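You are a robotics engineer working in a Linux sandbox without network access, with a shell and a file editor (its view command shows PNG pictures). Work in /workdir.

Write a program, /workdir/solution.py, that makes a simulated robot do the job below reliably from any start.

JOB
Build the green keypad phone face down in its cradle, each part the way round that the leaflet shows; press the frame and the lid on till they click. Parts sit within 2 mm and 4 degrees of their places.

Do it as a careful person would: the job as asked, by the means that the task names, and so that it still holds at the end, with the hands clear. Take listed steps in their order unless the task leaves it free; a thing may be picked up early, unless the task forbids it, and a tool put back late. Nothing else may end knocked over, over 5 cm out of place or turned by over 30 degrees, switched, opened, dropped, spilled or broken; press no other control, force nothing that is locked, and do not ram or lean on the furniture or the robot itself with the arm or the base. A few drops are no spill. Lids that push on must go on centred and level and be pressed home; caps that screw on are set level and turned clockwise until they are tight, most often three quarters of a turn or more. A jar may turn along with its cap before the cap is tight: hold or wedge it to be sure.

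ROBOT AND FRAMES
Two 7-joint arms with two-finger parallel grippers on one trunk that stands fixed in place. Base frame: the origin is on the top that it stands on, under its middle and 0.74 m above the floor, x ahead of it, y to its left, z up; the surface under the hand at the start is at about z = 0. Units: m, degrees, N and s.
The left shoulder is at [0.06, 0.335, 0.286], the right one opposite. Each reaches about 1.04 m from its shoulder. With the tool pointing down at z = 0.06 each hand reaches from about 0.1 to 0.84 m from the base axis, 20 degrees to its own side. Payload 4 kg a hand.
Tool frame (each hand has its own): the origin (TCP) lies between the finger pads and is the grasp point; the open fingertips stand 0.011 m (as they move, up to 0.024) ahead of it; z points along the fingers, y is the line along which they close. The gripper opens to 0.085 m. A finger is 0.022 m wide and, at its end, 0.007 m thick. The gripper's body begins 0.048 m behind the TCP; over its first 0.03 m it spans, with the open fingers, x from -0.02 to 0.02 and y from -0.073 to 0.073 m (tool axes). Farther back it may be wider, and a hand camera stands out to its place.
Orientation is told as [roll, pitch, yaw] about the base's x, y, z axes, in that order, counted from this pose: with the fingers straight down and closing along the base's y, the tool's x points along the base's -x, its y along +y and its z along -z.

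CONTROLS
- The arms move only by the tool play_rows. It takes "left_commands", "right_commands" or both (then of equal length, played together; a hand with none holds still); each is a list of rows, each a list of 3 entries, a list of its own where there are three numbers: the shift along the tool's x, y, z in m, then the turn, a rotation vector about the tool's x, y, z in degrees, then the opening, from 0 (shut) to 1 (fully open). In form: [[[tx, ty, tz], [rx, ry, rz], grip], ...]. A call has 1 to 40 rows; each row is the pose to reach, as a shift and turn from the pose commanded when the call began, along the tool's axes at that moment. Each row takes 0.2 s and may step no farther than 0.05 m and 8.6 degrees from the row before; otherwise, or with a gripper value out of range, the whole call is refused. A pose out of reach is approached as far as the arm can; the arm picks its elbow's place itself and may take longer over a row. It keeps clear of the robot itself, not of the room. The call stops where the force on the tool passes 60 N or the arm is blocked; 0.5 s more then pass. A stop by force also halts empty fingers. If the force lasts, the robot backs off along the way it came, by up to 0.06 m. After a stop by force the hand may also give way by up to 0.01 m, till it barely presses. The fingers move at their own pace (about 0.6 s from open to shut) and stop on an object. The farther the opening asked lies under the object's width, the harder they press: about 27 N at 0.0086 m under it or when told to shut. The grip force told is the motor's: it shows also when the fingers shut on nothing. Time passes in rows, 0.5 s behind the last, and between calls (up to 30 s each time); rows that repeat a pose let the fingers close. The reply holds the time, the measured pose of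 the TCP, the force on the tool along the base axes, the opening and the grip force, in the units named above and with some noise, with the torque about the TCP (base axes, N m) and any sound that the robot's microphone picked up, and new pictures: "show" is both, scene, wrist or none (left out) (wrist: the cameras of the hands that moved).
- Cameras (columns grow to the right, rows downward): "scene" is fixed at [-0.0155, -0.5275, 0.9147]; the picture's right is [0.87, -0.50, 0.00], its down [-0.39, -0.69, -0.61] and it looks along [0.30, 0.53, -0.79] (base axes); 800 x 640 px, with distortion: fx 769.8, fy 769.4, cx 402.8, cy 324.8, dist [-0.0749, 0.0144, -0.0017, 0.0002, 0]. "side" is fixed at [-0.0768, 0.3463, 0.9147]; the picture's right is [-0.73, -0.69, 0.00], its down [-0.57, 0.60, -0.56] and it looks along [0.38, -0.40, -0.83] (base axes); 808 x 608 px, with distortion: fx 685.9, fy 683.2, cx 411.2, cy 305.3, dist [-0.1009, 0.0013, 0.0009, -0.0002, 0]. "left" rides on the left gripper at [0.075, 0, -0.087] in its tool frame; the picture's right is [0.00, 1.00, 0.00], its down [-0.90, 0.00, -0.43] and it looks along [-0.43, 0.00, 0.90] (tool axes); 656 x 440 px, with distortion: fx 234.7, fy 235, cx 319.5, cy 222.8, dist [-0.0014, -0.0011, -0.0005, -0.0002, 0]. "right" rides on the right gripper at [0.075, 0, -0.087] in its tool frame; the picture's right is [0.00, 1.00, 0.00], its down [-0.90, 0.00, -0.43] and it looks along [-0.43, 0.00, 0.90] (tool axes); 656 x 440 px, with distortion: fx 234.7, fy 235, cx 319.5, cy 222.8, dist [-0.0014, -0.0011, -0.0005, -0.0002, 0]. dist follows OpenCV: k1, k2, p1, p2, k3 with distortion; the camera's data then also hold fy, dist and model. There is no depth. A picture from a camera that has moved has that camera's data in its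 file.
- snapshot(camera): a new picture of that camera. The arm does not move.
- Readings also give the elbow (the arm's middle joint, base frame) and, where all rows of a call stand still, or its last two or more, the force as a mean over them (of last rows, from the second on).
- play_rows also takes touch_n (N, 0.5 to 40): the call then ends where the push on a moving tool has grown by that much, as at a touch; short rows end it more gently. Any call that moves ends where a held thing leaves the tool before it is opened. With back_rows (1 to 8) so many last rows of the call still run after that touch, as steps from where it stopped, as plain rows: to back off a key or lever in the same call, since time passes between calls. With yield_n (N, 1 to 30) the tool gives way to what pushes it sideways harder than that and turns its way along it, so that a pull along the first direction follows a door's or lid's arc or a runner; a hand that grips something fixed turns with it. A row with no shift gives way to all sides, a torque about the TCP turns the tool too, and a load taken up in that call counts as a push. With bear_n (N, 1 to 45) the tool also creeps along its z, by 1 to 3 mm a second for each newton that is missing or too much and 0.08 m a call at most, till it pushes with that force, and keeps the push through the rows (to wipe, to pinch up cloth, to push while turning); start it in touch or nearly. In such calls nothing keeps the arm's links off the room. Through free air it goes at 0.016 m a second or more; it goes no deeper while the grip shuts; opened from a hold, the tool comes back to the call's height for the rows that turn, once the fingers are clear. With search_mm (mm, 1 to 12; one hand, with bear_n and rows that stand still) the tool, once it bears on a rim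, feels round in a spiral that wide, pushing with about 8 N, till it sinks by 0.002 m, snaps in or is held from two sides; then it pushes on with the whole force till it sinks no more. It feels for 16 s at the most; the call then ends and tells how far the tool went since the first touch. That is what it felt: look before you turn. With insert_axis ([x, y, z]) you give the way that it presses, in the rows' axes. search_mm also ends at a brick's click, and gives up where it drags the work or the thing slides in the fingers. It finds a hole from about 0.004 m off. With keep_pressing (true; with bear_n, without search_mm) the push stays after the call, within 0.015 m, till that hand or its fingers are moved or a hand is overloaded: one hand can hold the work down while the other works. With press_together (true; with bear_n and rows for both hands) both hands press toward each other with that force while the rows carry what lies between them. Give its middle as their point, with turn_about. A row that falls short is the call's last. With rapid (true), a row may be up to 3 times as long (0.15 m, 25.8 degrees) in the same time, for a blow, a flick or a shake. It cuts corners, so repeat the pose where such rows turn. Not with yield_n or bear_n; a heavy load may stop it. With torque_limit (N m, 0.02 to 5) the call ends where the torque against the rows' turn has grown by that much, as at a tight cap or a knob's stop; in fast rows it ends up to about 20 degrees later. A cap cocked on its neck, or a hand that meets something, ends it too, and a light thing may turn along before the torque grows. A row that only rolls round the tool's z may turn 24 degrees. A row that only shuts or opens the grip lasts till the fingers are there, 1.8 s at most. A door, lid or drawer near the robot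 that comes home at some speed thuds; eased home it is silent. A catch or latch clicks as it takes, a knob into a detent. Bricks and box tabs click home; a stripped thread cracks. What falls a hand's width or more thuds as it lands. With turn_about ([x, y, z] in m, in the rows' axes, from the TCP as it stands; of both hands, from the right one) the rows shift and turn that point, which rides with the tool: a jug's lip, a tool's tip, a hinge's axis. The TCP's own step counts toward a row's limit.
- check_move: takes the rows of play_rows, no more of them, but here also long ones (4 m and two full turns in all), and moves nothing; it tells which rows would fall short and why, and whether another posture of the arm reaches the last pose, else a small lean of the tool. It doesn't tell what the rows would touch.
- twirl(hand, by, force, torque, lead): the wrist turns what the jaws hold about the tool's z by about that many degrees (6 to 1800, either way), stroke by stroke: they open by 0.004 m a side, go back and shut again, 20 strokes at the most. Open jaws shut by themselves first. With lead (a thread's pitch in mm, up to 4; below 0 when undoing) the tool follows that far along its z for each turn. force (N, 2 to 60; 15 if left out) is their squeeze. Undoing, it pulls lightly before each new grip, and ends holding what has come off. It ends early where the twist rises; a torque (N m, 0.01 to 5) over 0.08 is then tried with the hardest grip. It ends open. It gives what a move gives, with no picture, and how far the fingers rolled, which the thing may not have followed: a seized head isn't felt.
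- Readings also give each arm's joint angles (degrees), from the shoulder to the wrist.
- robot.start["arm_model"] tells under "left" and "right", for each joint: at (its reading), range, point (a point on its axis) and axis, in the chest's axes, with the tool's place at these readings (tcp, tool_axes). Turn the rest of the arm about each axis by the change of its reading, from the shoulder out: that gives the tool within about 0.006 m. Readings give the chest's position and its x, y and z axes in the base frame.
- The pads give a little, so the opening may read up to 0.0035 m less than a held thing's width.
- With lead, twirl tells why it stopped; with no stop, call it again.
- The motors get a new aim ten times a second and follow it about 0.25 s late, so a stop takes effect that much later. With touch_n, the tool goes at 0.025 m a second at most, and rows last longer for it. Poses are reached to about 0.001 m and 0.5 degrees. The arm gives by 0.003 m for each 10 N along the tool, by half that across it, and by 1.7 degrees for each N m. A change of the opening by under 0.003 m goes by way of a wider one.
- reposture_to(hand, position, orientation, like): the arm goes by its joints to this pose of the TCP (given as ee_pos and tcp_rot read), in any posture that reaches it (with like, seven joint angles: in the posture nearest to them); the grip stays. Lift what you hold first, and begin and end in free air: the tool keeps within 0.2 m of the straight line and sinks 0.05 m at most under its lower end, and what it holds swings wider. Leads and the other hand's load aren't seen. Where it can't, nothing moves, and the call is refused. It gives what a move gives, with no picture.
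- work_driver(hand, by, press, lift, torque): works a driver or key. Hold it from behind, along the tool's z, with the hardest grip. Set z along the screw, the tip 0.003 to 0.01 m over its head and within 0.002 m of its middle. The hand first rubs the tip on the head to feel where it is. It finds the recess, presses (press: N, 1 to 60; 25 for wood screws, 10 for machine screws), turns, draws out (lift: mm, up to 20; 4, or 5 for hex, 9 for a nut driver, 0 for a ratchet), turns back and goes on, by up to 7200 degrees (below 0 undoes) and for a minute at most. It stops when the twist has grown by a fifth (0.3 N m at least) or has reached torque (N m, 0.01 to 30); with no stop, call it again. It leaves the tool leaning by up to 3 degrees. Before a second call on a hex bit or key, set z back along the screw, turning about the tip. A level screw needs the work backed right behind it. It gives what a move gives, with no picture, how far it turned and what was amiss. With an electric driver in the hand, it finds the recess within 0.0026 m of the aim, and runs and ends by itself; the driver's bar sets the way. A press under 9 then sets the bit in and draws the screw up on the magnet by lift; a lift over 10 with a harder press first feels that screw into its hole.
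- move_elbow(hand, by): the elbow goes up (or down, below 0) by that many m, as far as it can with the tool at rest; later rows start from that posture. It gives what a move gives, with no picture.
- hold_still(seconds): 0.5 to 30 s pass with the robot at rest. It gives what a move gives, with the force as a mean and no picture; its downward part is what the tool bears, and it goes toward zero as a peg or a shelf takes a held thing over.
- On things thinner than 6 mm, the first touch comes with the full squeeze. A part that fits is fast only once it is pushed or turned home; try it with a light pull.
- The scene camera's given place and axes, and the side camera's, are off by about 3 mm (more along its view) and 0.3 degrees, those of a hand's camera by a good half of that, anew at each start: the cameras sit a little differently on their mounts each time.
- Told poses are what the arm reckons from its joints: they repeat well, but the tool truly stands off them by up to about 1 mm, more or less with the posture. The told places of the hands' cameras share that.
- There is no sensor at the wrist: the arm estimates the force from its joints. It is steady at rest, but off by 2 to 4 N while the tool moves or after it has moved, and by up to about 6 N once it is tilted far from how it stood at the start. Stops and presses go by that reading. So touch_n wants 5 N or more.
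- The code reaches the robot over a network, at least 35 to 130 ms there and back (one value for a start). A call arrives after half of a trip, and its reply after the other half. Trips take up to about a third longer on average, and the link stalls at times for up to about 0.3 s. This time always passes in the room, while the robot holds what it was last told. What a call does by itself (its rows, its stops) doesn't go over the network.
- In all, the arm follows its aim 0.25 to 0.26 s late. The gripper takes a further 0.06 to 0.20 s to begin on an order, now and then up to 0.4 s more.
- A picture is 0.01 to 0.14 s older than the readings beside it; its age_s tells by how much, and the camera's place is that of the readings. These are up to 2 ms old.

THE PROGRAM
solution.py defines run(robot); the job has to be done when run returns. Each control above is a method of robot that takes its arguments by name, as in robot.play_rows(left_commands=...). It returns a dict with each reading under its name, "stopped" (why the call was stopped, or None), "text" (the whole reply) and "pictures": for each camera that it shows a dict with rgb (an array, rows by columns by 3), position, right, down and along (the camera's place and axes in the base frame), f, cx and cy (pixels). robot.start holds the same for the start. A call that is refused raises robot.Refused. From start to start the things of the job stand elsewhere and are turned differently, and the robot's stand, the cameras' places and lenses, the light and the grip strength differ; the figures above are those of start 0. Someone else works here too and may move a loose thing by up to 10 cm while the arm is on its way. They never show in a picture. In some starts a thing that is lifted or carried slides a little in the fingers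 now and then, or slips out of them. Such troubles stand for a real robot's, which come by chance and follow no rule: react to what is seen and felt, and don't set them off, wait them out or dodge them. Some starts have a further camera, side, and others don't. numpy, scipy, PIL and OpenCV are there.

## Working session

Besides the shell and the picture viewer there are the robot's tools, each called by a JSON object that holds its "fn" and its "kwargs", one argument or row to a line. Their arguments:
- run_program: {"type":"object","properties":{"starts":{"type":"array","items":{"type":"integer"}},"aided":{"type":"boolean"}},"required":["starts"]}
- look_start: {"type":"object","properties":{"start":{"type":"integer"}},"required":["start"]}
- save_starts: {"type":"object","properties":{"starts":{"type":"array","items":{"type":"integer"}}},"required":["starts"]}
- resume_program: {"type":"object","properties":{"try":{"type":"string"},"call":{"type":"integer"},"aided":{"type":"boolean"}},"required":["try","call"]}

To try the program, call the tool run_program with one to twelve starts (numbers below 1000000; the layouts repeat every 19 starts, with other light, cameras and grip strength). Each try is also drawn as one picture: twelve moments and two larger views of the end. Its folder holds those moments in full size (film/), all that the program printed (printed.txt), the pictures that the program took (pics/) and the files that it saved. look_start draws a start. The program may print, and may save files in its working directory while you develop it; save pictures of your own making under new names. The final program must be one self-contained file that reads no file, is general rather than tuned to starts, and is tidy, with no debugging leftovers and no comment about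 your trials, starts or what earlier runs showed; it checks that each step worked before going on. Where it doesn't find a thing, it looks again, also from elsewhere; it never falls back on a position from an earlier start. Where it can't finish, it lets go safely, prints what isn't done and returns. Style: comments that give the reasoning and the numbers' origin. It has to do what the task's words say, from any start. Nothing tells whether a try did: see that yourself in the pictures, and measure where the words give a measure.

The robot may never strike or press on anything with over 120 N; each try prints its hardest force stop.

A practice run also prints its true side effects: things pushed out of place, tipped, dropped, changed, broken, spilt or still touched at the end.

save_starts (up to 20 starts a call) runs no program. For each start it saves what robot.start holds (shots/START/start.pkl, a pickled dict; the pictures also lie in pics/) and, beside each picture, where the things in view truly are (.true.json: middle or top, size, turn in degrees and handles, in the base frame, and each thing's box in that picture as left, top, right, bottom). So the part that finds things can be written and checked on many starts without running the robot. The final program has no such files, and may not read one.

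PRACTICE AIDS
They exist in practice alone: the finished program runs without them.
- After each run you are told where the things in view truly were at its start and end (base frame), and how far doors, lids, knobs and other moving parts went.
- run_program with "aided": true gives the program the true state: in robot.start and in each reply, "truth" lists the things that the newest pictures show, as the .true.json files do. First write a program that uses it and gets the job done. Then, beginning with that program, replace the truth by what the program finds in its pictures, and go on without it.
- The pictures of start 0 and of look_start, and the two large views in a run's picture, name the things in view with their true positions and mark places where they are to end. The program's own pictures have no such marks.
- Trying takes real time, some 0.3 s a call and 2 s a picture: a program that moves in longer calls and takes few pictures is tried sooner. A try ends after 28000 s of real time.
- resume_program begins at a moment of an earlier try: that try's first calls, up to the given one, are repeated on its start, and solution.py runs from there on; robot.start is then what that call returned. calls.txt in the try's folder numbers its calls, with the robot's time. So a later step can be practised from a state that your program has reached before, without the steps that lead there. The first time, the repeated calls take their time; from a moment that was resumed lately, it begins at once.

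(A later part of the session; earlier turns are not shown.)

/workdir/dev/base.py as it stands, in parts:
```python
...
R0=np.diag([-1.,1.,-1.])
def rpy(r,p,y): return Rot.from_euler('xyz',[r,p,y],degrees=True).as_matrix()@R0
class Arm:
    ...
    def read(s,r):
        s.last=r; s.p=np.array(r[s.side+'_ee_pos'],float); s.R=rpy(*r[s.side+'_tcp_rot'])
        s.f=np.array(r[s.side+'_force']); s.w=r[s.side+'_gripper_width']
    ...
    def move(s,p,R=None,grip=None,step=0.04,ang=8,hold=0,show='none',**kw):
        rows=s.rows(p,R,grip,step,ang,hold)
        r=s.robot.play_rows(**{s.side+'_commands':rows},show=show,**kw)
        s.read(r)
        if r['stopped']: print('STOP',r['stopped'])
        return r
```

View /workdir/out/a.png

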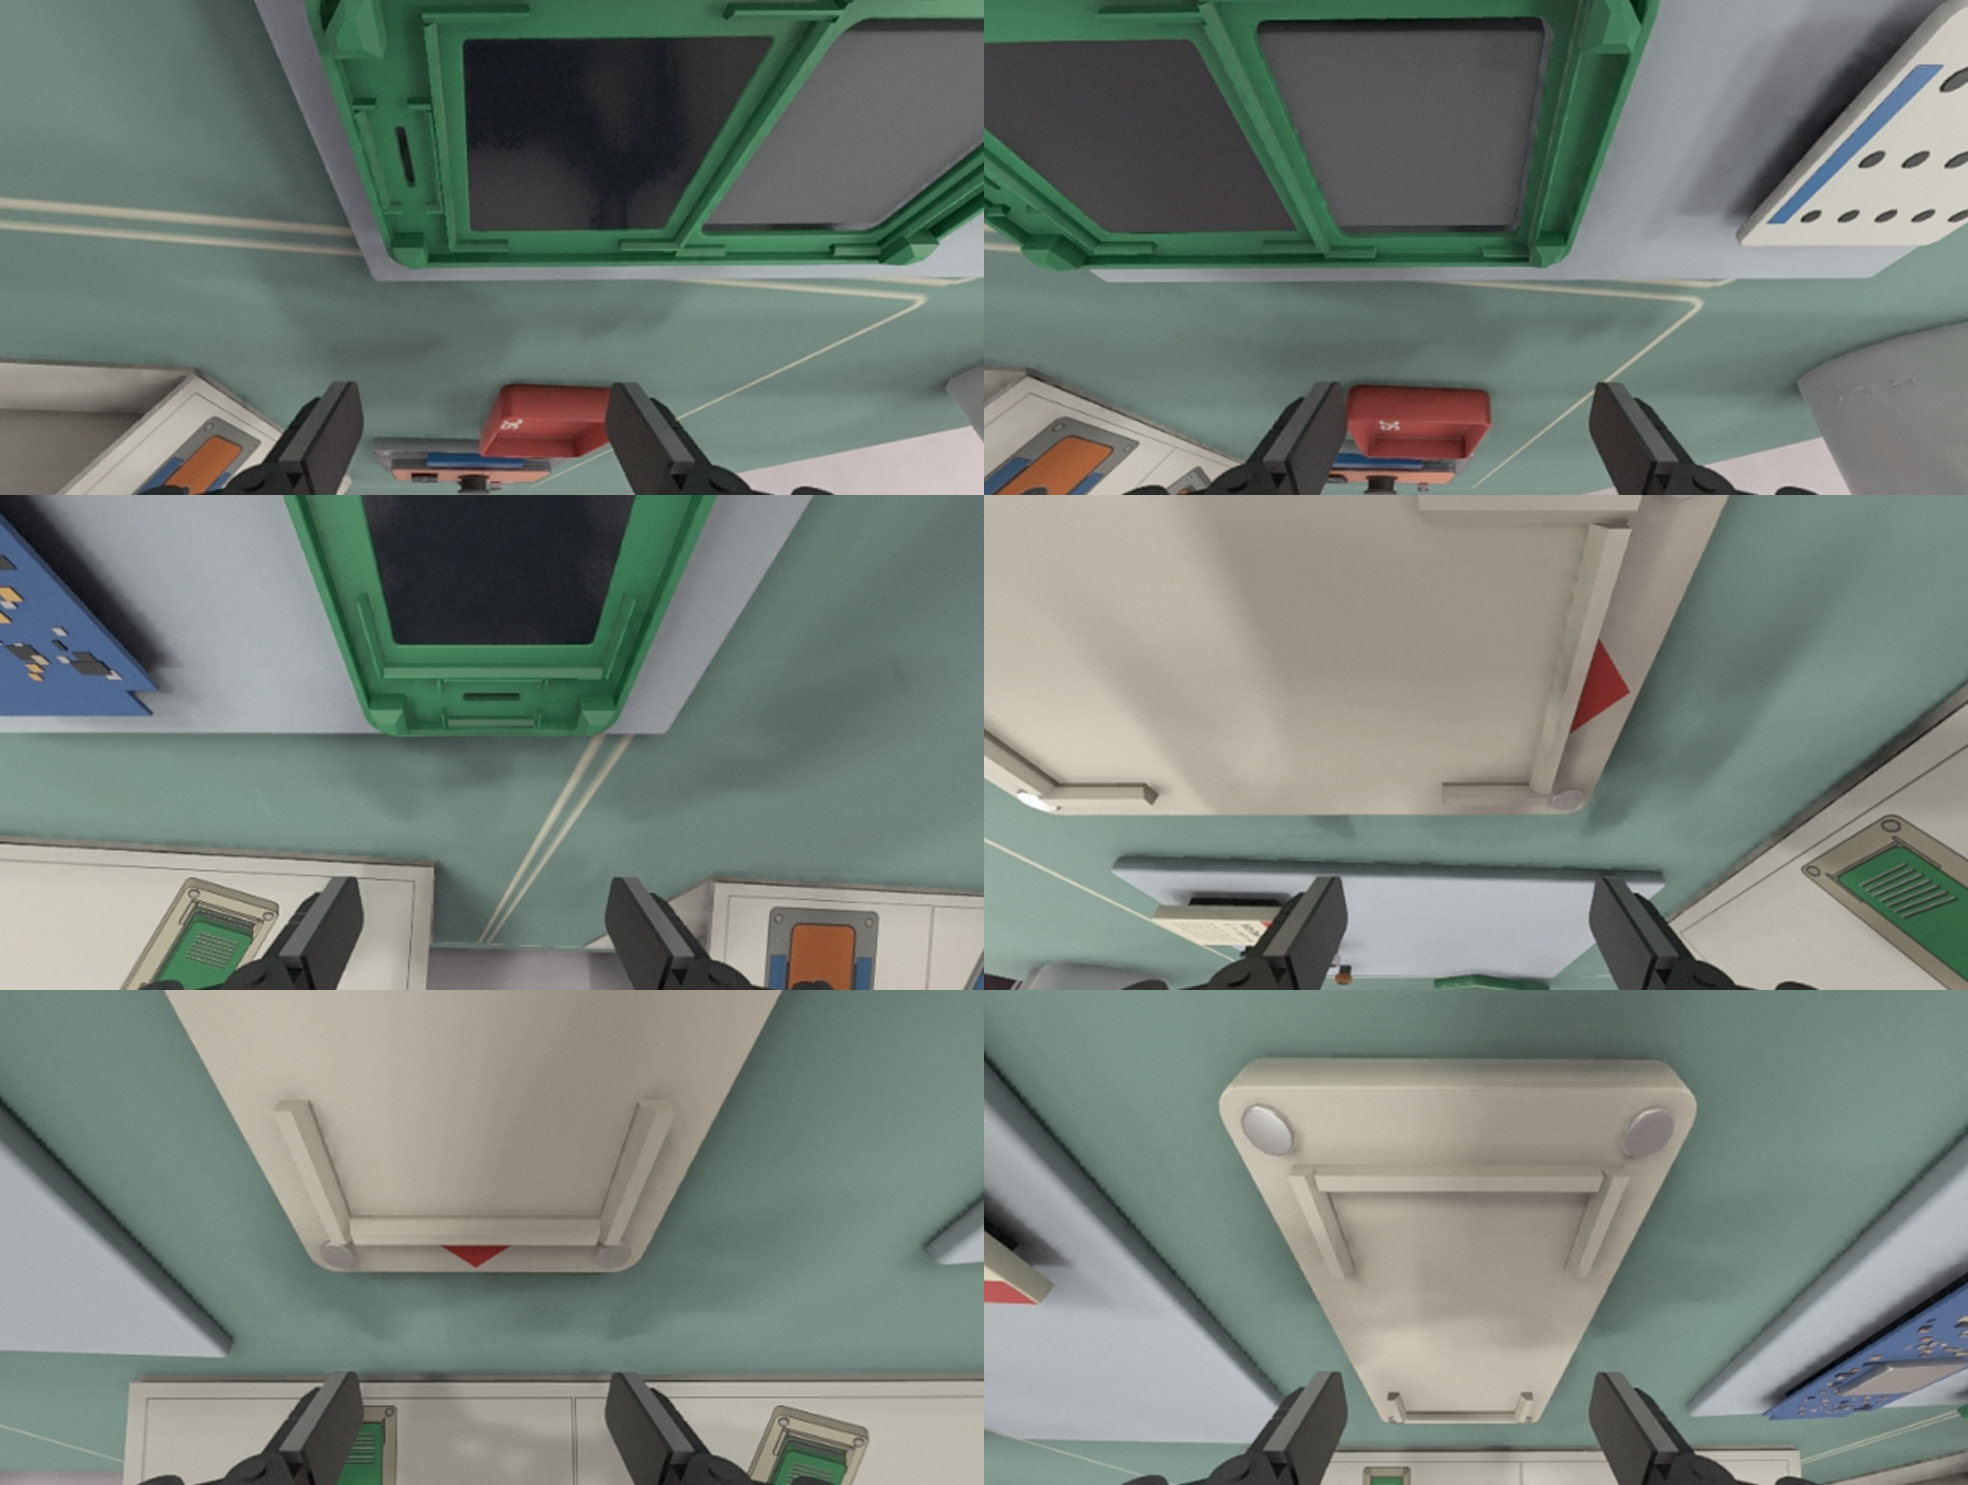

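View /workdir/out/b.png

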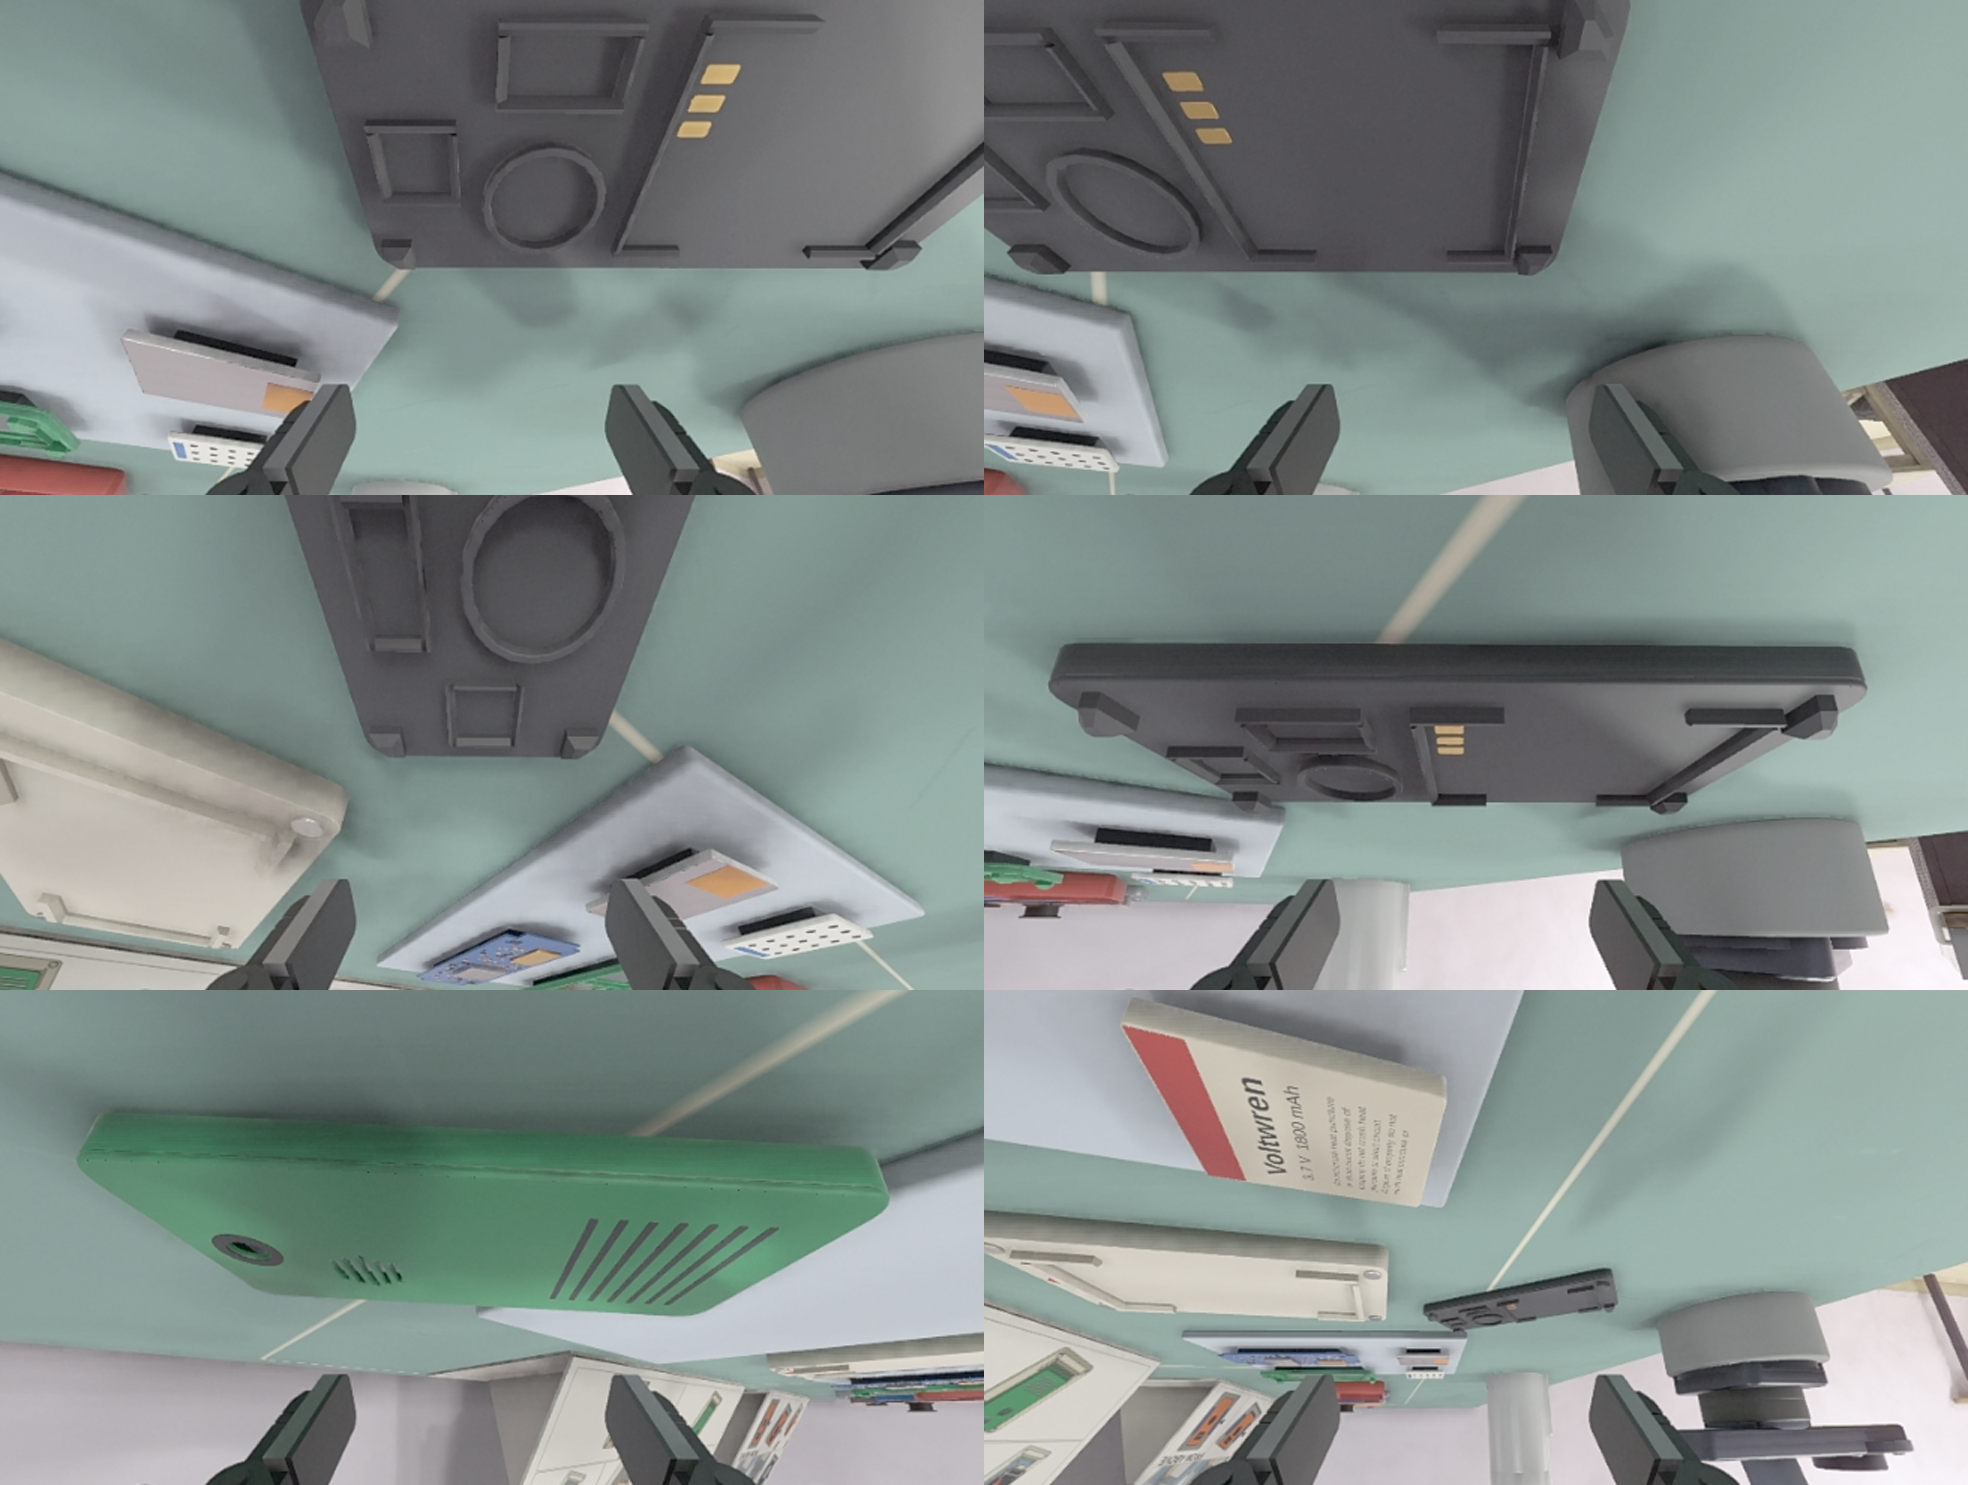

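```bash
cd /workdir; cat > dev/meas.py <<'E'
import numpy as np, cv2, pickle
from scipy.spatial.transform import Rotation as Rot
from scipy.optimize import least_squares
class Cam:
    def __init__(s,pic,corr=np.zeros(6)):
        s.pic=pic; s.rgb=pic['rgb']
        A=np.array([pic['right'],pic['down'],pic['along']],float).T
        u,_,vt=np.linalg.svd(A); s.R0=u@vt; s.c0=np.array(pic['position'],float)*1000
        s.fx=pic['f']; s.fy=pic.get('fy',s.fx); s.cx=pic['cx']; s.cy=pic['cy']; s.d=np.array(pic.get('dist',np.zeros(5)),float)
        s.set(corr)
    def set(s,corr):
        s.corr=np.array(corr,float)
        s.R=s.R0@Rot.from_rotvec(s.corr[3:],degrees=True).as_matrix(); s.c=s.c0+s.R0@s.corr[:3]; return s
    def proj(s,P):
        q=(np.asarray(P,float)-s.c)@s.R; z=np.maximum(q[...,2],1e-3); x=q[...,0]/z; y=q[...,1]/z
        r2=np.minimum(x*x+y*y,4); k1,k2,p1,p2,k3=s.d; g=1+r2*(k1+r2*(k2+r2*k3))
        xd=x*g+2*p1*x*y+p2*(r2+2*x*x); yd=y*g+p1*(r2+2*y*y)+2*p2*x*y
        return np.stack([xd*s.fx+s.cx,yd*s.fy+s.cy],-1)
    def ray(s,uv):
        uv=np.asarray(uv,float); K=np.array([[s.fx,0,s.cx],[0,s.fy,s.cy],[0,0,1]])
        n=cv2.undistortPoints(uv.reshape(-1,1,2),K,s.d).reshape(uv.shape)
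        return np.concatenate([n,np.ones(n.shape[:-1]+(1,))],-1)@s.R.T
    def hit(s,uv,z):
        d=s.ray(uv); return s.c+d*((z-s.c[2])/d[...,2])[...,None]
    def rect(s,o,ex,ey,xr,yr,res,interp=cv2.INTER_CUBIC):
        xs=np.arange(xr[0],xr[1]+1e-6,res); ys=np.arange(yr[0],yr[1]+1e-6,res)
        P=np.array(o)+xs[None,:,None]*np.array(ex)+ys[:,None,None]*np.array(ey)
        uv=s.proj(P).astype(np.float32)
        return cv2.remap(s.rgb,uv[...,0],uv[...,1],interp)
def load(run):
    log=pickle.load(open(f'runs/{run}/log.pkl','rb'))
    return {r['tag']:list(r['pictures'].values())[0] for r in log},{r['tag']:r for r in log}
def gam(a,g=0.7): return (255*(a/255.)**g).astype(np.uint8)
def grid(im,xr,yr,res,step=5,col=(255,255,0),flipy=False):
    im=im.copy(); ov=im.copy()
    for x in np.arange(np.ceil(xr[0]/step)*step,xr[1],step):
        i=int(round((x-xr[0])/res)); cv2.line(ov,(i,0),(i,im.shape[0]),col,1); cv2.putText(im,f'{x:g}',(i+1,10),0,0.35,(255,0,0),1)
    for y in np.arange(np.ceil(yr[0]/step)*step,yr[1],step):
        i=int(round((y-yr[0])/res)); cv2.line(ov,(0,i),(im.shape[1],i),col,1); cv2.putText(im,f'{y:g}',(0,i-1),0,0.35,(255,0,0),1)
    return cv2.addWeighted(im,0.8,ov,0.2,0)
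def save(fn,im): cv2.imwrite(fn,im[:,:,::-1])
E
cat > dev/cal1.py <<'E'
import sys; sys.path.insert(0,'dev')
from meas import *
D,_=load('003_start0'); D2,_=load('002_start0'); D.update(D2)
tags=[t for t in D if t.startswith('top_sl')]+['shell_lo','logic_lo','shell_hi','logic_hi']
cams=[Cam(D[t]) for t in tags]
res=0.25; xr=(-70,70); yr=(-35,35); o=np.array([354,146,16.5])
corr=np.zeros(6); 
for it in range(3):
    ims=[cv2.cvtColor(c.set(corr).rect(o,[1,0,0],[0,1,0],xr,yr,res),cv2.COLOR_RGB2GRAY) for c in cams]
    ims=[np.log(i+10.).astype(np.float32) for i in ims]
    ref=tags.index('logic_lo')
    pts=cv2.goodFeaturesToTrack(ims[ref],60,0.03,16).reshape(-1,2)
    obs=[]
    for j,p in enumerate(pts):
        x,y=int(p[0]),int(p[1]); w=14; m=24 if it==0 else 8
        if min(x,y)<w+m or x>ims[0].shape[1]-w-m-1 or y>ims[0].shape[0]-w-m-1: continue
        T=ims[ref][y-w:y+w+1,x-w:x+w+1]
        for k,im in enumerate(ims):
            S=cv2.matchTemplate(im[y-w-m:y+w+m+1,x-w-m:x+w+m+1],T,cv2.TM_CCOEFF_NORMED)
            _,v,_,l=cv2.minMaxLoc(S)
            if v<0.8 or min(l)==0 or max(l)==2*m: continue
            dx=(S[l[1],l[0]-1]-S[l[1],l[0]+1])/(2*(S[l[1],l[0]-1]+S[l[1],l[0]+1]-2*v)); dy=(S[l[1]-1,l[0]]-S[l[1]+1,l[0]])/(2*(S[l[1]-1,l[0]]+S[l[1]+1,l[0]]-2*v))
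            P=o+np.array([xr[0]+(x+l[0]-m+dx)*res,yr[0]+(y+l[1]-m+dy)*res,0])
            obs.append((j,k,*cams[k].proj(P),*P))
    obs=np.array(obs); js=[j for j in set(obs[:,0]) if (obs[:,0]==j).sum()>=5]
    obs=obs[np.isin(obs[:,0],js)]; J=np.array([js.index(j) for j in obs[:,0]]); K=obs[:,1].astype(int)
    P0=np.array([obs[J==j,4:].mean(0) for j in range(len(js))]); n=len(cams)
    def f(x):
        c=x[:6]; e=x[6:6+6*n].reshape(n,6); P=x[6+6*n:].reshape(-1,3); r=np.zeros((len(obs),2))
        for k in range(n):
            cams[k].set(c+e[k]); r[K==k]=cams[k].proj(P[J[K==k]])-obs[K==k,2:4]
        return np.r_[r.ravel()/0.25,(e/np.array([.3,.3,.3,.05,.05,.05])).ravel(),c/np.array([2,2,2,.25,.25,.25])]
    s=least_squares(f,np.r_[corr,np.zeros(6*n),P0.ravel()],loss='soft_l1'); corr=s.x[:6]
    print(len(js),len(obs),corr.round(3),np.std(s.fun[:2*len(obs)])*.25, np.median(s.x[6+6*n:].reshape(-1,3)[:,2]))
for t,e in zip(tags,s.x[6:6+6*n].reshape(n,6)): print(t,e.round(2))
E
python3 dev/cal1.py
```

```text
56 588 [-1.625  1.602  0.535 -0.054 -0.004  0.009] 0.6209034639794152 16.581712166057684
57 586 [-1.605  1.559  0.528 -0.07  -0.015  0.007] 0.09473270125578746 16.611632400254454
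58 593 [-1.605  1.564  0.528 -0.068 -0.015  0.008] 0.09553872617359836 16.592380930573384
top_sl_0 [-0.15  0.01 -0.03 -0.02 -0.01  0.02]
top_sl_-45 [-0.12 -0.03 -0.07 -0.   -0.    0.  ]
top_sl_-90 [ 0.03  0.07  0.02 -0.01  0.   -0.  ]
top_sl_-135 [-0.12 -0.2   0.09  0.01 -0.01 -0.01]
top_sl_-180 [-0.06  0.16  0.21 -0.01 -0.02  0.03]
top_sl_45 [-0.22 -0.03 -0.05  0.01 -0.01 -0.02]
top_sl_90 [-0.04 -0.15 -0.13  0.01 -0.01  0.01]
shell_lo [ 0.51  0.33  0.05  0.02  0.04 -0.04]
logic_lo [ 0.2  -0.25  0.27  0.01  0.02 -0.  ]
shell_hi [-0.1  -0.02 -0.23 -0.   -0.03  0.02]
logic_hi [ 0.43  0.19 -0.07 -0.01  0.03 -0.01]
```

```bash
cd /workdir; cat > dev/v1.py <<'E'
import sys; sys.path.insert(0,'dev')
from meas import *
D,_=load('003_start0'); D2,_=load('002_start0'); D.update(D2)
cl=np.array([-1.605,1.564,0.528,-0.068,-0.015,0.008])
def view(tag,o,th,xr,yr,res=0.08,corr=cl,g=0.6,step=5):
    c=Cam(D[tag],corr); t=np.radians(th); ex=np.array([np.cos(t),np.sin(t),0]); ey=np.array([-np.sin(t),np.cos(t),0])
    im=gam(c.rect(o,ex,ey,xr,yr,res),g)
    print(tag,'cam at',((c.c-o)@np.array([ex,ey,[0,0,1]]).T).round(1))
    return grid(im,xr,yr,res,step)
if __name__=='__main__':
    o=np.array([342.3,240,16.5])
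    save('out/a.png',np.vstack([view(t,o,7,(-70,70),(-30,30),0.08) for t in ['shell_97_0.04','shell_97_-0.04']]))
E
python3 dev/v1.py
```

```text
shell_97_0.04 cam at [ 39.4 -39.2  59.7]
shell_97_-0.04 cam at [-39.9 -39.2  59.4]
```

View /workdir/out/a.png

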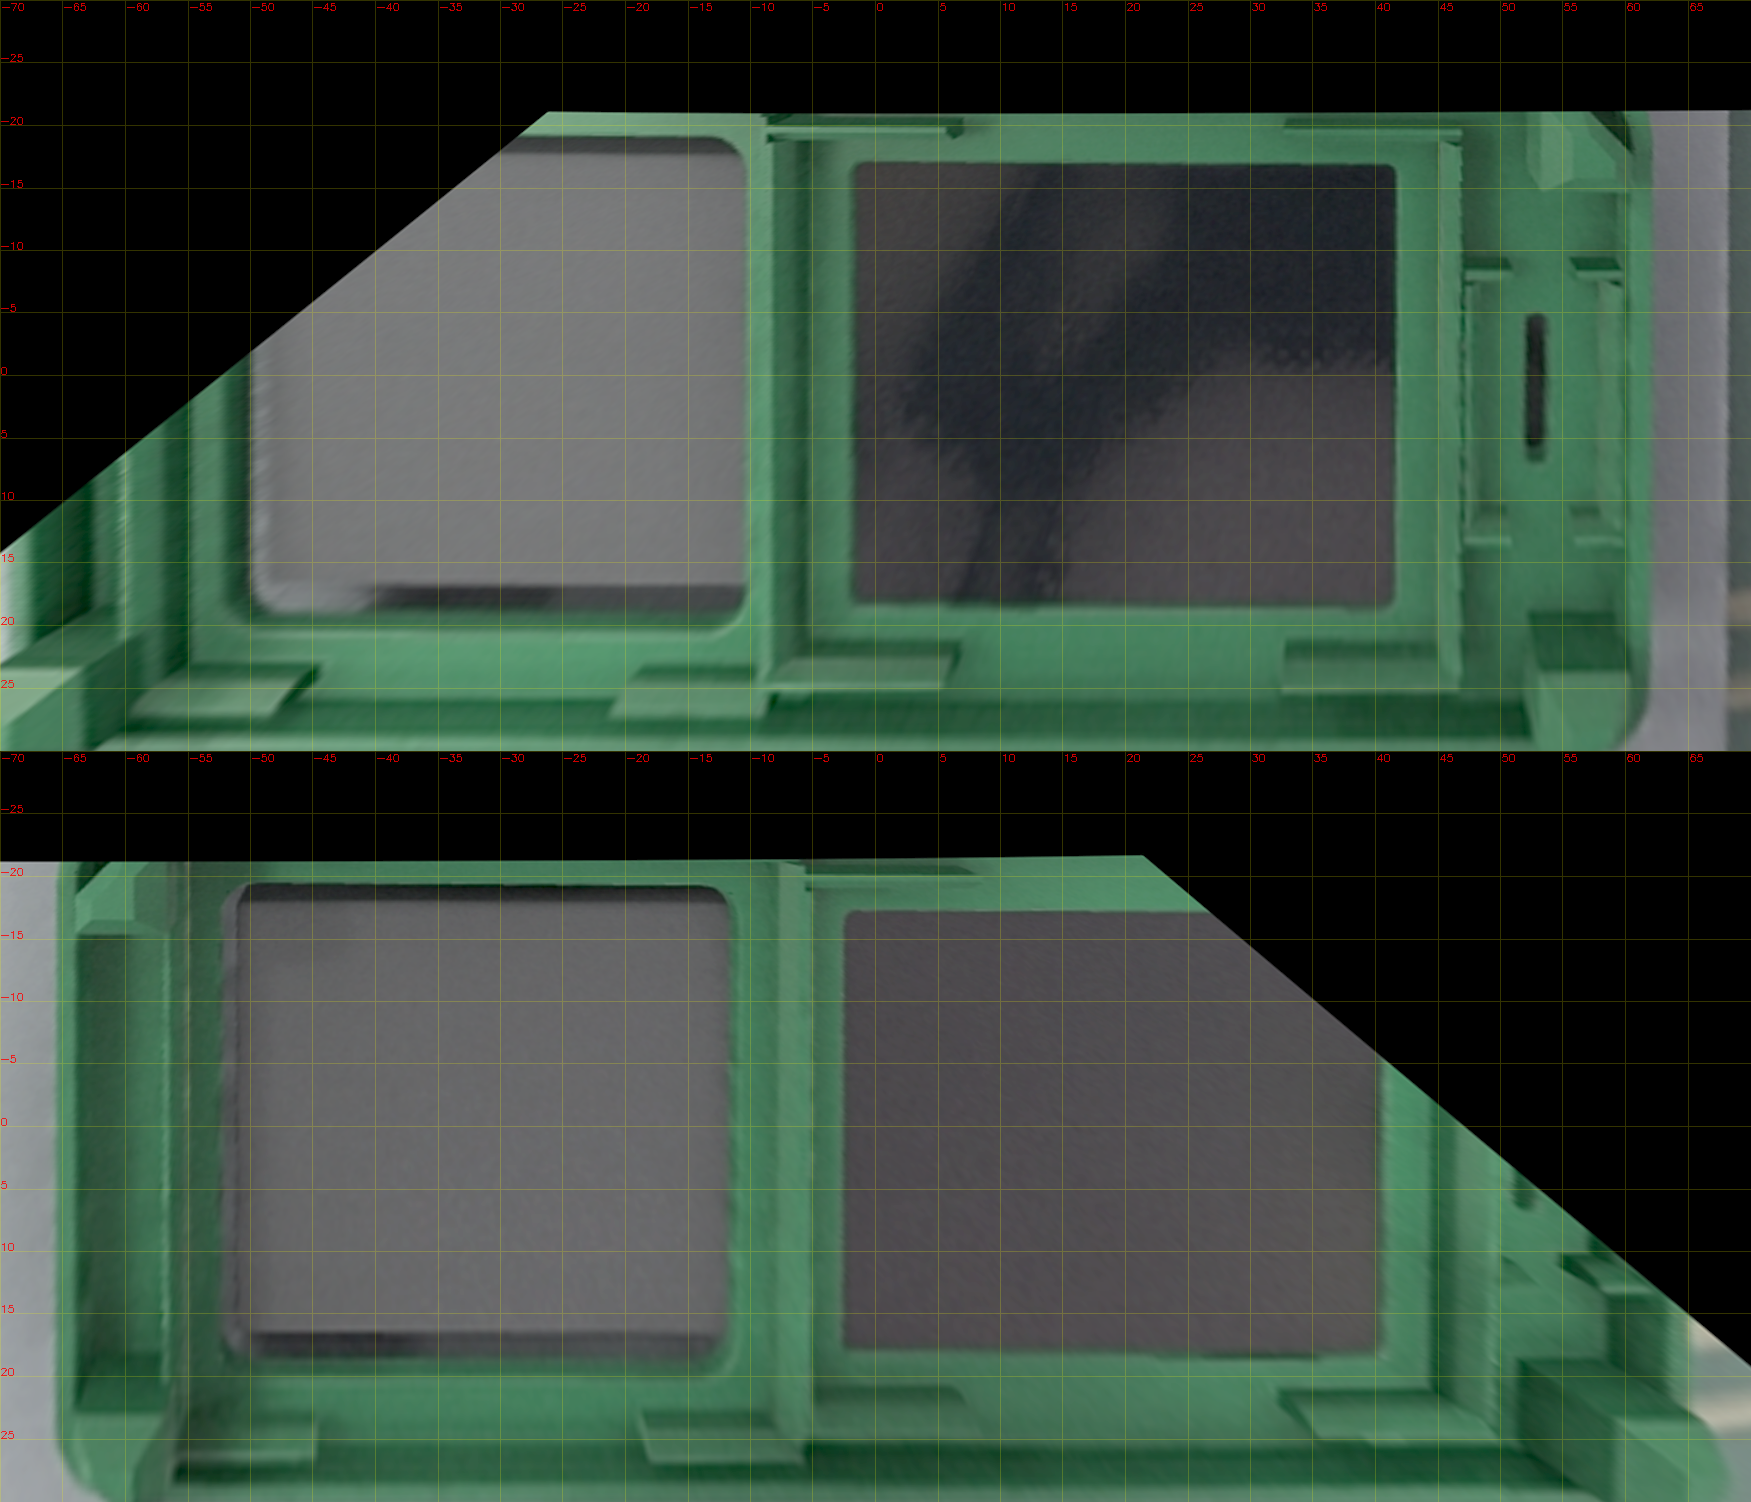

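```bash
cd /workdir; cat dev/base.py > solution.py; cat >> solution.py <<'E'
def run(robot):
    st=robot.start
    L=Arm(robot,'left',st); Rr=Arm(robot,'right',st)
    log=[]
    def shot(a,tag):
        r=robot.snapshot(camera=a.side); r['tag']=tag; r['p']=a.p.copy(); r['R']=a.R.copy(); r['w']=a.w; r['q']=a.last[a.side+'_joint angles']; r['side']=a.side; log.append(r)
        return r
    def err(a,p,tag): print(tag,((a.p-p)*1000).round(1),a.last[a.side+'_tcp_rot'],a.f,a.last['t'])
    R=rpy(0,0,0)
    rng=np.random.default_rng(0)
    L.move([0.35,0.0,0.15],R)
    for k in range(4):
        p=np.array([0.33,-0.017,0.06])+rng.uniform(-1,1,3)*[0.04,0.01,0]
        L.move(p,R); err(L,p,'arrive')
        L.read(robot.hold_still(seconds=1)); err(L,p,' still')
        for i in range(3):
            L.move(p,R,hold=k%2*3); err(L,p,' corr')
        p=p-[0,0,0.008]
        L.move(p,R,step=0.002); err(L,p,' down')
        for i in range(2):
            L.move(p,R); err(L,p,' corr')
        p=p-[0,0,0.003]
        L.move(p,R,step=0.002); err(L,p,' down')
        L.move([0.3,0.2,0.12],R)
    # fingertip heights on the cradle plate / pictures of the fingers
    p=np.array([0.342,-0.017,0.06])
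    L.move(p,R)
    for g in (0.7,0.6,0.5,0.35,0.2,0.1,0.0):
        L.move(p,R,grip=g,hold=3); L.move(p,R); print('grip',g,L.w,L.last['left_finger_force'])
        shot(L,f'g{g}')
        L.move(p-[0,0,0.018],R)
        r=L.move(p-[0,0,0.045],R,step=0.001,touch_n=6); print('touch',L.p,L.f,r['stopped'])
        L.read(robot.hold_still(seconds=0.5)); print('   ',L.p,L.f)
        for i in range(3):
            L.move(L.p+[0,0,0.0007],R); print('   ',L.p,L.f)
    print(r['text'])
    L.move(p,R,grip=1)
    print(robot.check_move(left_commands=[[[0.25,-0.3,0],[0,0,0],1],[[0.25,-0.6,0],[0,0,0],1]]))
    pickle.dump(log,open('log.pkl','wb'))
E
```

```text
(no output)
```

{"fn": "run_program", "kwargs": {
  "starts": [0],
  "aided": true
}}

```text
start 0: the program ran to its end; ended at 125 s after 107 calls; force stops 0; side effects: none; picture: runs/004_start0/film.png
truly, at the start (base frame, m): front shell middle [0.342, 0.24, 0.019], turned -83.0 degrees; rubber keypad middle [0.218, 0.224, 0.017], turned -83.0 degrees; small display middle [0.23, 0.13, 0.017], turned -83.0 degrees; earpiece middle [0.262, -0.206, 0.017], turned -93.0 degrees; logic board middle [0.354, 0.146, 0.017], turned -83.0 degrees; round loudspeaker middle [0.307, -0.208, 0.018], turned -93.0 degrees; square camera middle [0.303, -0.264, 0.018], turned -93.0 degrees; vibration motor middle [0.259, -0.262, 0.018], turned -93.0 degrees; slim battery middle [0.286, -0.145, 0.018], turned -93.0 degrees; middle frame middle [0.179, -0.001, 0.006], turned -51.0 degrees; battery lid middle [0.428, -0.349, 0.009], turned -139.0 degrees; keypad phone leaflet middle [0.611, 0.026, 0.133], turned -90.0 degrees; rear parts board middle [0.362, -0.208, 0.008], turned -93.0 degrees; front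 parts board middle [0.303, 0.187, 0.008], turned -83.0 degrees; red scrap tray middle [0.31, 0.445, 0.011], turned -90.0 degrees; camera leaflet middle [0.609, 0.6, 0.133], turned -90.0 degrees
truly, at the end (base frame, m): front shell middle [0.342, 0.24, 0.019], turned -83.0 degrees; rubber keypad middle [0.218, 0.224, 0.017], turned -83.0 degrees; small display middle [0.23, 0.13, 0.017], turned -83.0 degrees; earpiece middle [0.262, -0.206, 0.017], turned -93.0 degrees; logic board middle [0.354, 0.146, 0.017], turned -83.0 degrees; round loudspeaker middle [0.307, -0.208, 0.018], turned -93.0 degrees; square camera middle [0.303, -0.264, 0.018], turned -93.0 degrees; vibration motor middle [0.259, -0.262, 0.018], turned -93.0 degrees; slim battery middle [0.286, -0.145, 0.018], turned -93.0 degrees; middle frame middle [0.179, -0.001, 0.006], turned -51.0 degrees; battery lid middle [0.428, -0.349, 0.009], turned -139.0 degrees; rear parts board middle [0.362, -0.208, 0.008], turned -93.0 degrees; front parts board middle [0.303, 0.187, 0.008], turned -83.0 degrees; keypad phone leaflet middle [0.611, 0.026, 0.133], turned -90.0 degrees
mmanded pose now lies on the row's line, as far along as the tool got
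{'stopped': None, 'text': "left hand would fall short: row 1, 2 (row 1: the arm would meet the robot's body; short by 0.105 m and 0.0 degrees; no clear posture reaches the last pose from here)", 'left hand would fall short': "row 1, 2 (row 1: the arm would meet the robot's body; short by 0.105 m and 0.0 degrees; no clear posture reaches the last pose from here)", 'truth': [{'name': 'front shell', 'centre': [0.342, 0.24, 0.019], 'size': [0.054, 0.126, 0.008], 'yaw': -83.0, 'tilt': 0, 'foot_top_z': [0.015, 0.024]}, {'name': 'rubber keypad', 'centre': [0.218, 0.224, 0.017], 'size': [0.044, 0.046, 0.003], 'yaw': -83.0, 'tilt': 0, 'foot_top_z': [0.015, 0.018]}, {'name': 'small display', 'centre': [0.23, 0.13, 0.017], 'size': [0.04, 0.05, 0.003], 'yaw': -83.0, 'tilt': 0, 'foot_top_z': [0.015, 0.018]}, {'name': 'earpiece', 'centre': [0.262, -0.206, 0.017], 'size': [0.018, 0.009, 0.003], 'yaw': -93.0, 'tilt': 0, 'foot_top_z': [0.015, 0.018]}, {'name': 'logic board', 'centre': [0.354, 0.146, 0.017], 'size': [0.049, 0.121, 0.005], 'yaw': -83.0, 'tilt': 0, 'foot_top_z': [0.015, 0.02]}, {'name': 'round loudspeaker', 'centre': [0.307, -0.208, 0.018], 'size': [0.02, 0.02, 0.006], 'yaw': -93.0, 'tilt': 0, 'foot_top_z': [0.015, 0.021]}, {'name': 'square camera', 'centre': [0.303, -0.264, 0.018], 'size': [0.011, 0.011, 0.006], 'yaw': -93.0, 'tilt': 0, 'foot_top_z': [0.015, 0.021]}, {'name': 'vibration motor', 'centre': [0.259, -0.262, 0.018], 'size': [0.007, 0.016, 0.006], 'yaw': -93.0, 'tilt': 0, 'foot_top_z': [0.015, 0.021]}, {'name': 'slim battery', 'centre': [0.286, -0.145, 0.018], 'size': [0.038, 0.056, 0.006], 'yaw': -93.0, 'tilt': 0, 'foot_top_z': [0.015, 0.021]}, {'name': 'middle frame', 'centre': [0.179, -0.001, 0.006], 'size': [0.054, 0.126, 0.012], 'yaw': -51.0, 'tilt': 0, 'foot_top_z':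 [0.0, 0.012]}, {'name': 'battery lid', 'centre': [0.428, -0.349, 0.009], 'size': [0.054, 0.126, 0.009], 'yaw': -139.0, 'tilt': 5, 'foot_top_z': [0.0, 0.018]}, {'name': 'rear parts board', 'centre': [0.362, -0.208, 0.008], 'size': [0.19, 0.24, 0.015], 'yaw': -93.0, 'tilt': 0, 'foot_top_z': [0.0, 0.015]}, {'name': 'front parts board', 'centre': [0.303, 0.187, 0.008], 'size': [0.19, 0.24, 0.015], 'yaw': -83.0, 'tilt': 0, 'foot_top_z': [0.0, 0.015]}, {'name': 'keypad phone leaflet', 'centre': [0.611, 0.026, 0.133], 'size': [0.42, 0.193, 0.265], 'yaw': -90.0, 'tilt': 0, 'foot_top_z': [0.0, 0.265]}], 'pictures': {}}
```

```bash
cd /workdir; cat runs/004_start0/printed.txt | cut -c1-900
```

```text
arrive [0.  1.  0.2] [0.1, 0.1, 0.0] [0.3 0.8 0.7] 3.9
 still [0.4 0.9 0.8] [0.0, 0.0, 0.0] [0.4 0.3 0.4] 5.4
 corr [-0.4  0.  -0.6] [0.0, 0.0, 0.0] [-0.3  0.9  0.8] 6.2
 corr [-0.7 -1.  -0.8] [0.0, 0.0, 0.0] [0.7 1.3 0.6] 7.7
 corr [-0.1  0.2  0.6] [0.0, 0.0, 0.0] [0.6 1.1 0. ] 8.4
 down [0.4 0.4 0.1] [0.0, 0.0, 0.0] [-0.1 -0.3  1.3] 10.0
 corr [0.5 0.3 0.3] [0.0, 0.0, 0.0] [-0.1 -0.2  1.1] 10.7
 corr [-0.2 -0.7 -0.6] [0.0, 0.0, 0.0] [-0.4 -0.3  1. ] 11.5
 down [-0.6  0.8  0. ] [0.0, 0.0, 0.0] [-0.7  0.2  0.1] 12.4
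arrive [-0.4 -0.5 -0.7] [0.3, 0.2, 0.1] [-0.7  0.8  0.6] 16.1
 still [-0.4 -0.6 -0.7] [0.2, 0.2, 0.1] [-0.4  0.8  0.3] 17.6
 corr [0.3 0.6 0.4] [0.2, 0.2, 0.1] [-0.5  0.2 -0.5] 19.0
 corr [-0.5 -0.3 -0.6] [-0.1, -0.3, 0.1] [0.2 0.1 0. ] 20.3
 corr [ 0.5  0.1 -0.2] [0.0, 0.0, -0.4] [ 0.6  0.6 -0.4] 21.7
 down [-0.3  0.1  0.2] [0.1, 0.0, 0.1] [ 0.7 -0.2  0. ] 23.0
 corr [-0.2  0.1  0.5] [0.1, 0.0, 0.1] [ 0.5 -0.3  0.1] 23.8
 corr [ 0.8 -0.4 -0.6] [-0.4, 0.3, 0.1] [ 0.9 -0.2 -0.2] 24.5
 down [-0.1  0.1  0.3] [0.1, 0.0, -0.3] [0.9 0.2 0.1] 25.5
arrive [ 1.3  0.6 -0.4] [0.1, -0.1, 0.1] [ 0.7 -0.4  0.3] 29.9
 still [ 1.3  0.5 -0.4] [0.1, -0.1, 0.1] [ 0.7 -0.4  0.1] 31.4
 corr [-0.2  0.   0.7] [0.1, -0.1, 0.1] [ 0.9 -0.6  0.4] 32.2
 corr [-0.   0.2 -0.2] [-0.3, 0.1, -0.3] [ 0.1 -0.2  1.1] 32.9
 corr [ 0.5 -0.7 -0.2] [0.2, -0.2, 0.2] [ 0.2 -0.6  0.7] 33.7
 down [-0.6  0.3  0.1] [-0.1, 0.1, -0.3] [0.8 1.  0.6] 35.0
 corr [ 0.5 -0.2  0.1] [-0.1, 0.1, 0.3] [0.5 0.1 0.2] 35.8
 corr [-1.  -0.8 -0.1] [0.2, 0.0, -0.1] [0.9 0.1 1. ] 37.3
 down [-0.1  0.3  0.4] [0.2, 0.0, -0.1] [ 0.8 -0.3  1. ] 38.2
arrive [0.8 0.5 0.5] [-0.4, -0.1, 0.0] [ 0.1  0.6 -0.3] 43.2
 still [0.9 0.3 1.4] [-0.4, -0.1, 0.0] [ 0.   0.7 -0.5] 44.8
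 corr [-0.4  0.7 -0.5] [0.1, -0.3, 0.0] [-0.2  0.7  0.8] 46.1
 corr [ 0.3 -0.1  0.1] [0.3, 0.1, 0.0] [0.1 0.8 0.9] 47.5
 corr [ 0.3 -0.   0.1] [-0.1, 0.4, 0.0] [0.4 0.6 0.9] 48.8
 down [-0.4  0.1  0.2] [0.1, -0.3, 0.1] [0.2 0.7 1.1] 50.5
 corr [-0.4 -0.   0.5] [-0.4, -0.1, 0.0] [0.2 0.9 0.5] 51.3
 corr [ 0.4 -0.3 -1. ] [0.3, 0.1, 0.0] [0.3 0.3 0.2] 52.2
 down [0.7 0.3 0.5] [-0.1, 0.1, 0.0] [ 0.5 -0.3  0.7] 53.4
grip 0.7 0.0592 0.0
STOP stopped in row 15 (left hand): the force on the tool changed by as much as was asked; the commanded pose now lies on the row's line, as far along as the tool got
touch [ 0.3424 -0.0172  0.0312] [-0.3  0.8  1.7] stopped in row 15 (left hand): the force on the tool changed by as much as was asked; the commanded pose now lies on the row's line, as far along as the tool got
    [ 0.3424 -0.0172  0.0312] [-0.5  0.7  1.6]
    [ 0.3422 -0.0171  0.0322] [-0.8  0.   0.4]
    [ 0.3419 -0.0167  0.0325] [-1.6  0.4  0.3]
    [ 0.3421 -0.0171  0.0334] [-0.6  0.2  0. ]
grip 0.6 0.0511 0.1
STOP stopped in row 13 (left hand): the force on the tool changed by as much as was asked; the commanded pose now lies on the row's line, as far along as the tool got
touch [ 0.3419 -0.0174  0.033 ] [0.9 0.2 2.6] stopped in row 13 (left hand): the force on the tool changed by as much as was asked; the commanded pose now lies on the row's line, as far along as the tool got
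    [ 0.3419 -0.0174  0.033 ] [1.  0.3 2.4]
    [ 0.3419 -0.0174  0.0339] [1.2 0.4 1.7]
    [ 0.3421 -0.0176  0.0338] [ 0.5 -0.1  0.9]
    [ 0.342  -0.0179  0.0351] [ 0.5 -0.3  0.8]
grip 0.5 0.0423 0.0
STOP stopped in row 12 (left hand): the force on the tool changed by as much as was asked; the commanded pose now lies on the row's line, as far along as the tool got
touch [ 0.3421 -0.0169  0.0343] [-0.4  0.5  1.7] stopped in row 12 (left hand): the force on the tool changed by as much as was asked; the commanded pose now lies on the row's line, as far along as the tool got
    [ 0.3422 -0.017   0.0343] [-0.4  0.5  1.2]
    [ 0.342  -0.017   0.0343] [-0.2  0.6  1. ]
    [ 0.3422 -0.0171  0.0354] [-0.2  0.5  0.7]
    [ 0.3425 -0.0174  0.0364] [0.  0.2 0.1]
grip 0.35 0.029 0.1
STOP stopped in row 10 (left hand): the force on the tool changed by as much as was asked; the commanded pose now lies on the row's line, as far along as the tool got
touch [ 0.342  -0.0177  0.0359] [-1.1  0.7  0.4] stopped in row 10 (left hand): the force on the tool changed by as much as was asked; the commanded pose now lies on the row's line, as far along as the tool got
    [ 0.3422 -0.0178  0.0359] [-0.7  0.7  0. ]
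    [ 0.3422 -0.0178  0.0363] [ 0.1  0.1 -0.9]
    [ 0.3423 -0.0174  0.0371] [ 0.4 -0.5 -0.3]
    [ 0.3422 -0.0175  0.038 ] [0.2 0.2 0. ]
grip 0.2 0.0171 0.0
STOP stopped in row 11 (left hand): the force on the tool changed by as much as was asked; the commanded pose now lies on the row's line, as far along as the tool got
touch [ 0.3424 -0.0171  0.0362] [-0.3 -0.1  0.7] stopped in row 11 (left hand): the force on the tool changed by as much as was asked; the commanded pose now lies on the row's line, as far along as the tool got
    [ 0.3423 -0.0172  0.0362] [-0.7 -0.1  0.2]
    [ 0.3424 -0.017   0.0373] [-0.7  0.8  0.5]
    [ 0.3424 -0.0166  0.0377] [-0.7  1.   0.8]
    [ 0.3424 -0.0168  0.0387] [-0.3  1.2  0. ]
grip 0.1 0.0088 0.0
STOP stopped in row 10 (left hand): the force on the tool changed by as much as was asked; the commanded pose now lies on the row's line, as far along as the tool got
touch [ 0.3423 -0.0167  0.0364] [-0.2  0.   1.1] stopped in row 10 (left hand): the force on the tool changed by as much as was asked; the commanded pose now lies on the row's line, as far along as the tool got
    [ 0.3423 -0.0167  0.0364] [-0.3 -0.2  0.7]
    [ 0.3423 -0.0169  0.0374] [-0.2  0.7 -0.2]
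    [ 0.3425 -0.0171  0.0374] [ 0.2  0.4 -0.3]
    [ 0.3428 -0.0171  0.0384] [ 0.3  0.5 -0.7]
grip 0.0 0.0 21.5
STOP stopped in row 10 (left hand): the force on the tool changed by as much as was asked; the commanded pose now lies on the row's line, as far along as the tool got
touch [ 0.3424 -0.0166  0.036 ] [-0.2  0.4  1.3] stopped in row 10 (left hand): the force on the tool changed by as much as was asked; the commanded pose now lies on the row's line, as far along as the tool got
    [ 0.3424 -0.0167  0.036 ] [-0.1  0.1  0.9]
    [ 0.3424 -0.0165  0.036 ] [0.  0.5 0.7]
    [ 0.3425 -0.0165  0.0371] [-0.7 -0.1  0.4]
    [ 0.3425 -0.0169  0.0382] [ 0.  -0.3 -0.7]
t: 120.1
left_ee_pos: [0.3424, -0.0166, 0.036]
left_tcp_rot: [0.2, 0.3, -0.4]
left_force: [-0.2, 0.4, 1.3]
left_moment: [0.07, 0.07, 0.06]
left_gripper_width: 0.0
left_finger_force: 21.4
left_joint angles: [31.5, 44.8, -29.3, 104.7, 32.7, 39.5, 100.7]
left_elbow: [0.3139, 0.1818, 0.5868]
right_ee_pos: [0.4503, -0.3047, 0.258]
right_tcp_rot: [-0.1, -0.1, 0.0]
right_force: [0.2, -0.5, -0.2]
right_moment: [0.1, 0.12, -0.01]
right_gripper_width: 0.0851
right_finger_force: 0.1
right_joint angles: [-46.4, 42.6, -88.8, 98.0, 43.1, 83.3, 131.8]
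right_elbow: [0.245, -0.5411, 0.6001]
left joints allow a turn about the tool's z of: [100.0, -360.0]
chest position: [-0.0001, -0.0002, 0.2857]
chest axes: [[1.0, 0.0, 0.0], [0.0, 1.0, 0.0], [0.0, 0.0, 1.0]]
stopped in row 10 (left hand): the force on the tool changed by as much as was asked; the commanded pose now lies on the row's line, as far along as the tool got
{'stopped': None, 'text': "left hand would fall short: row 1, 2 (row 1: the arm would meet the robot's body; short by 0.105 m and 0.0 degrees; no clear posture reaches the last pose from here)", 'left hand would fall short': "row 1, 2 (row 1: the arm would meet the robot's body; short by 0.105 m and 0.0 degrees; no clear posture reaches the last pose from here)", 'truth': [{'name': 'front shell', 'centre': [0.342, 0.24, 0.019], 'size': [0.054, 0.126, 0.008], 'yaw': -83.0, 'tilt': 0, 'foot_top_z': [0.015, 0.024]}, {'name': 'rubber keypad', 'centre': [0.218, 0.224, 0.017], 'size': [0.044, 0.046, 0.003], 'yaw': -83.0, 'tilt': 0, 'foot_top_z': [0.015, 0.018]}, {'name': 'small display', 'centre': [0.23, 0.13, 0.017], 'size': [0.04, 0.05, 0.003], 'yaw': -83.0, 'tilt': 0, 'foot_top_z': [0.015, 0.018]}, {'name': 'earpiece', 'centre': [0.262, -0.206, 0.017], 'size': [0.018, 0.009, 0.003], 'yaw': 
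```

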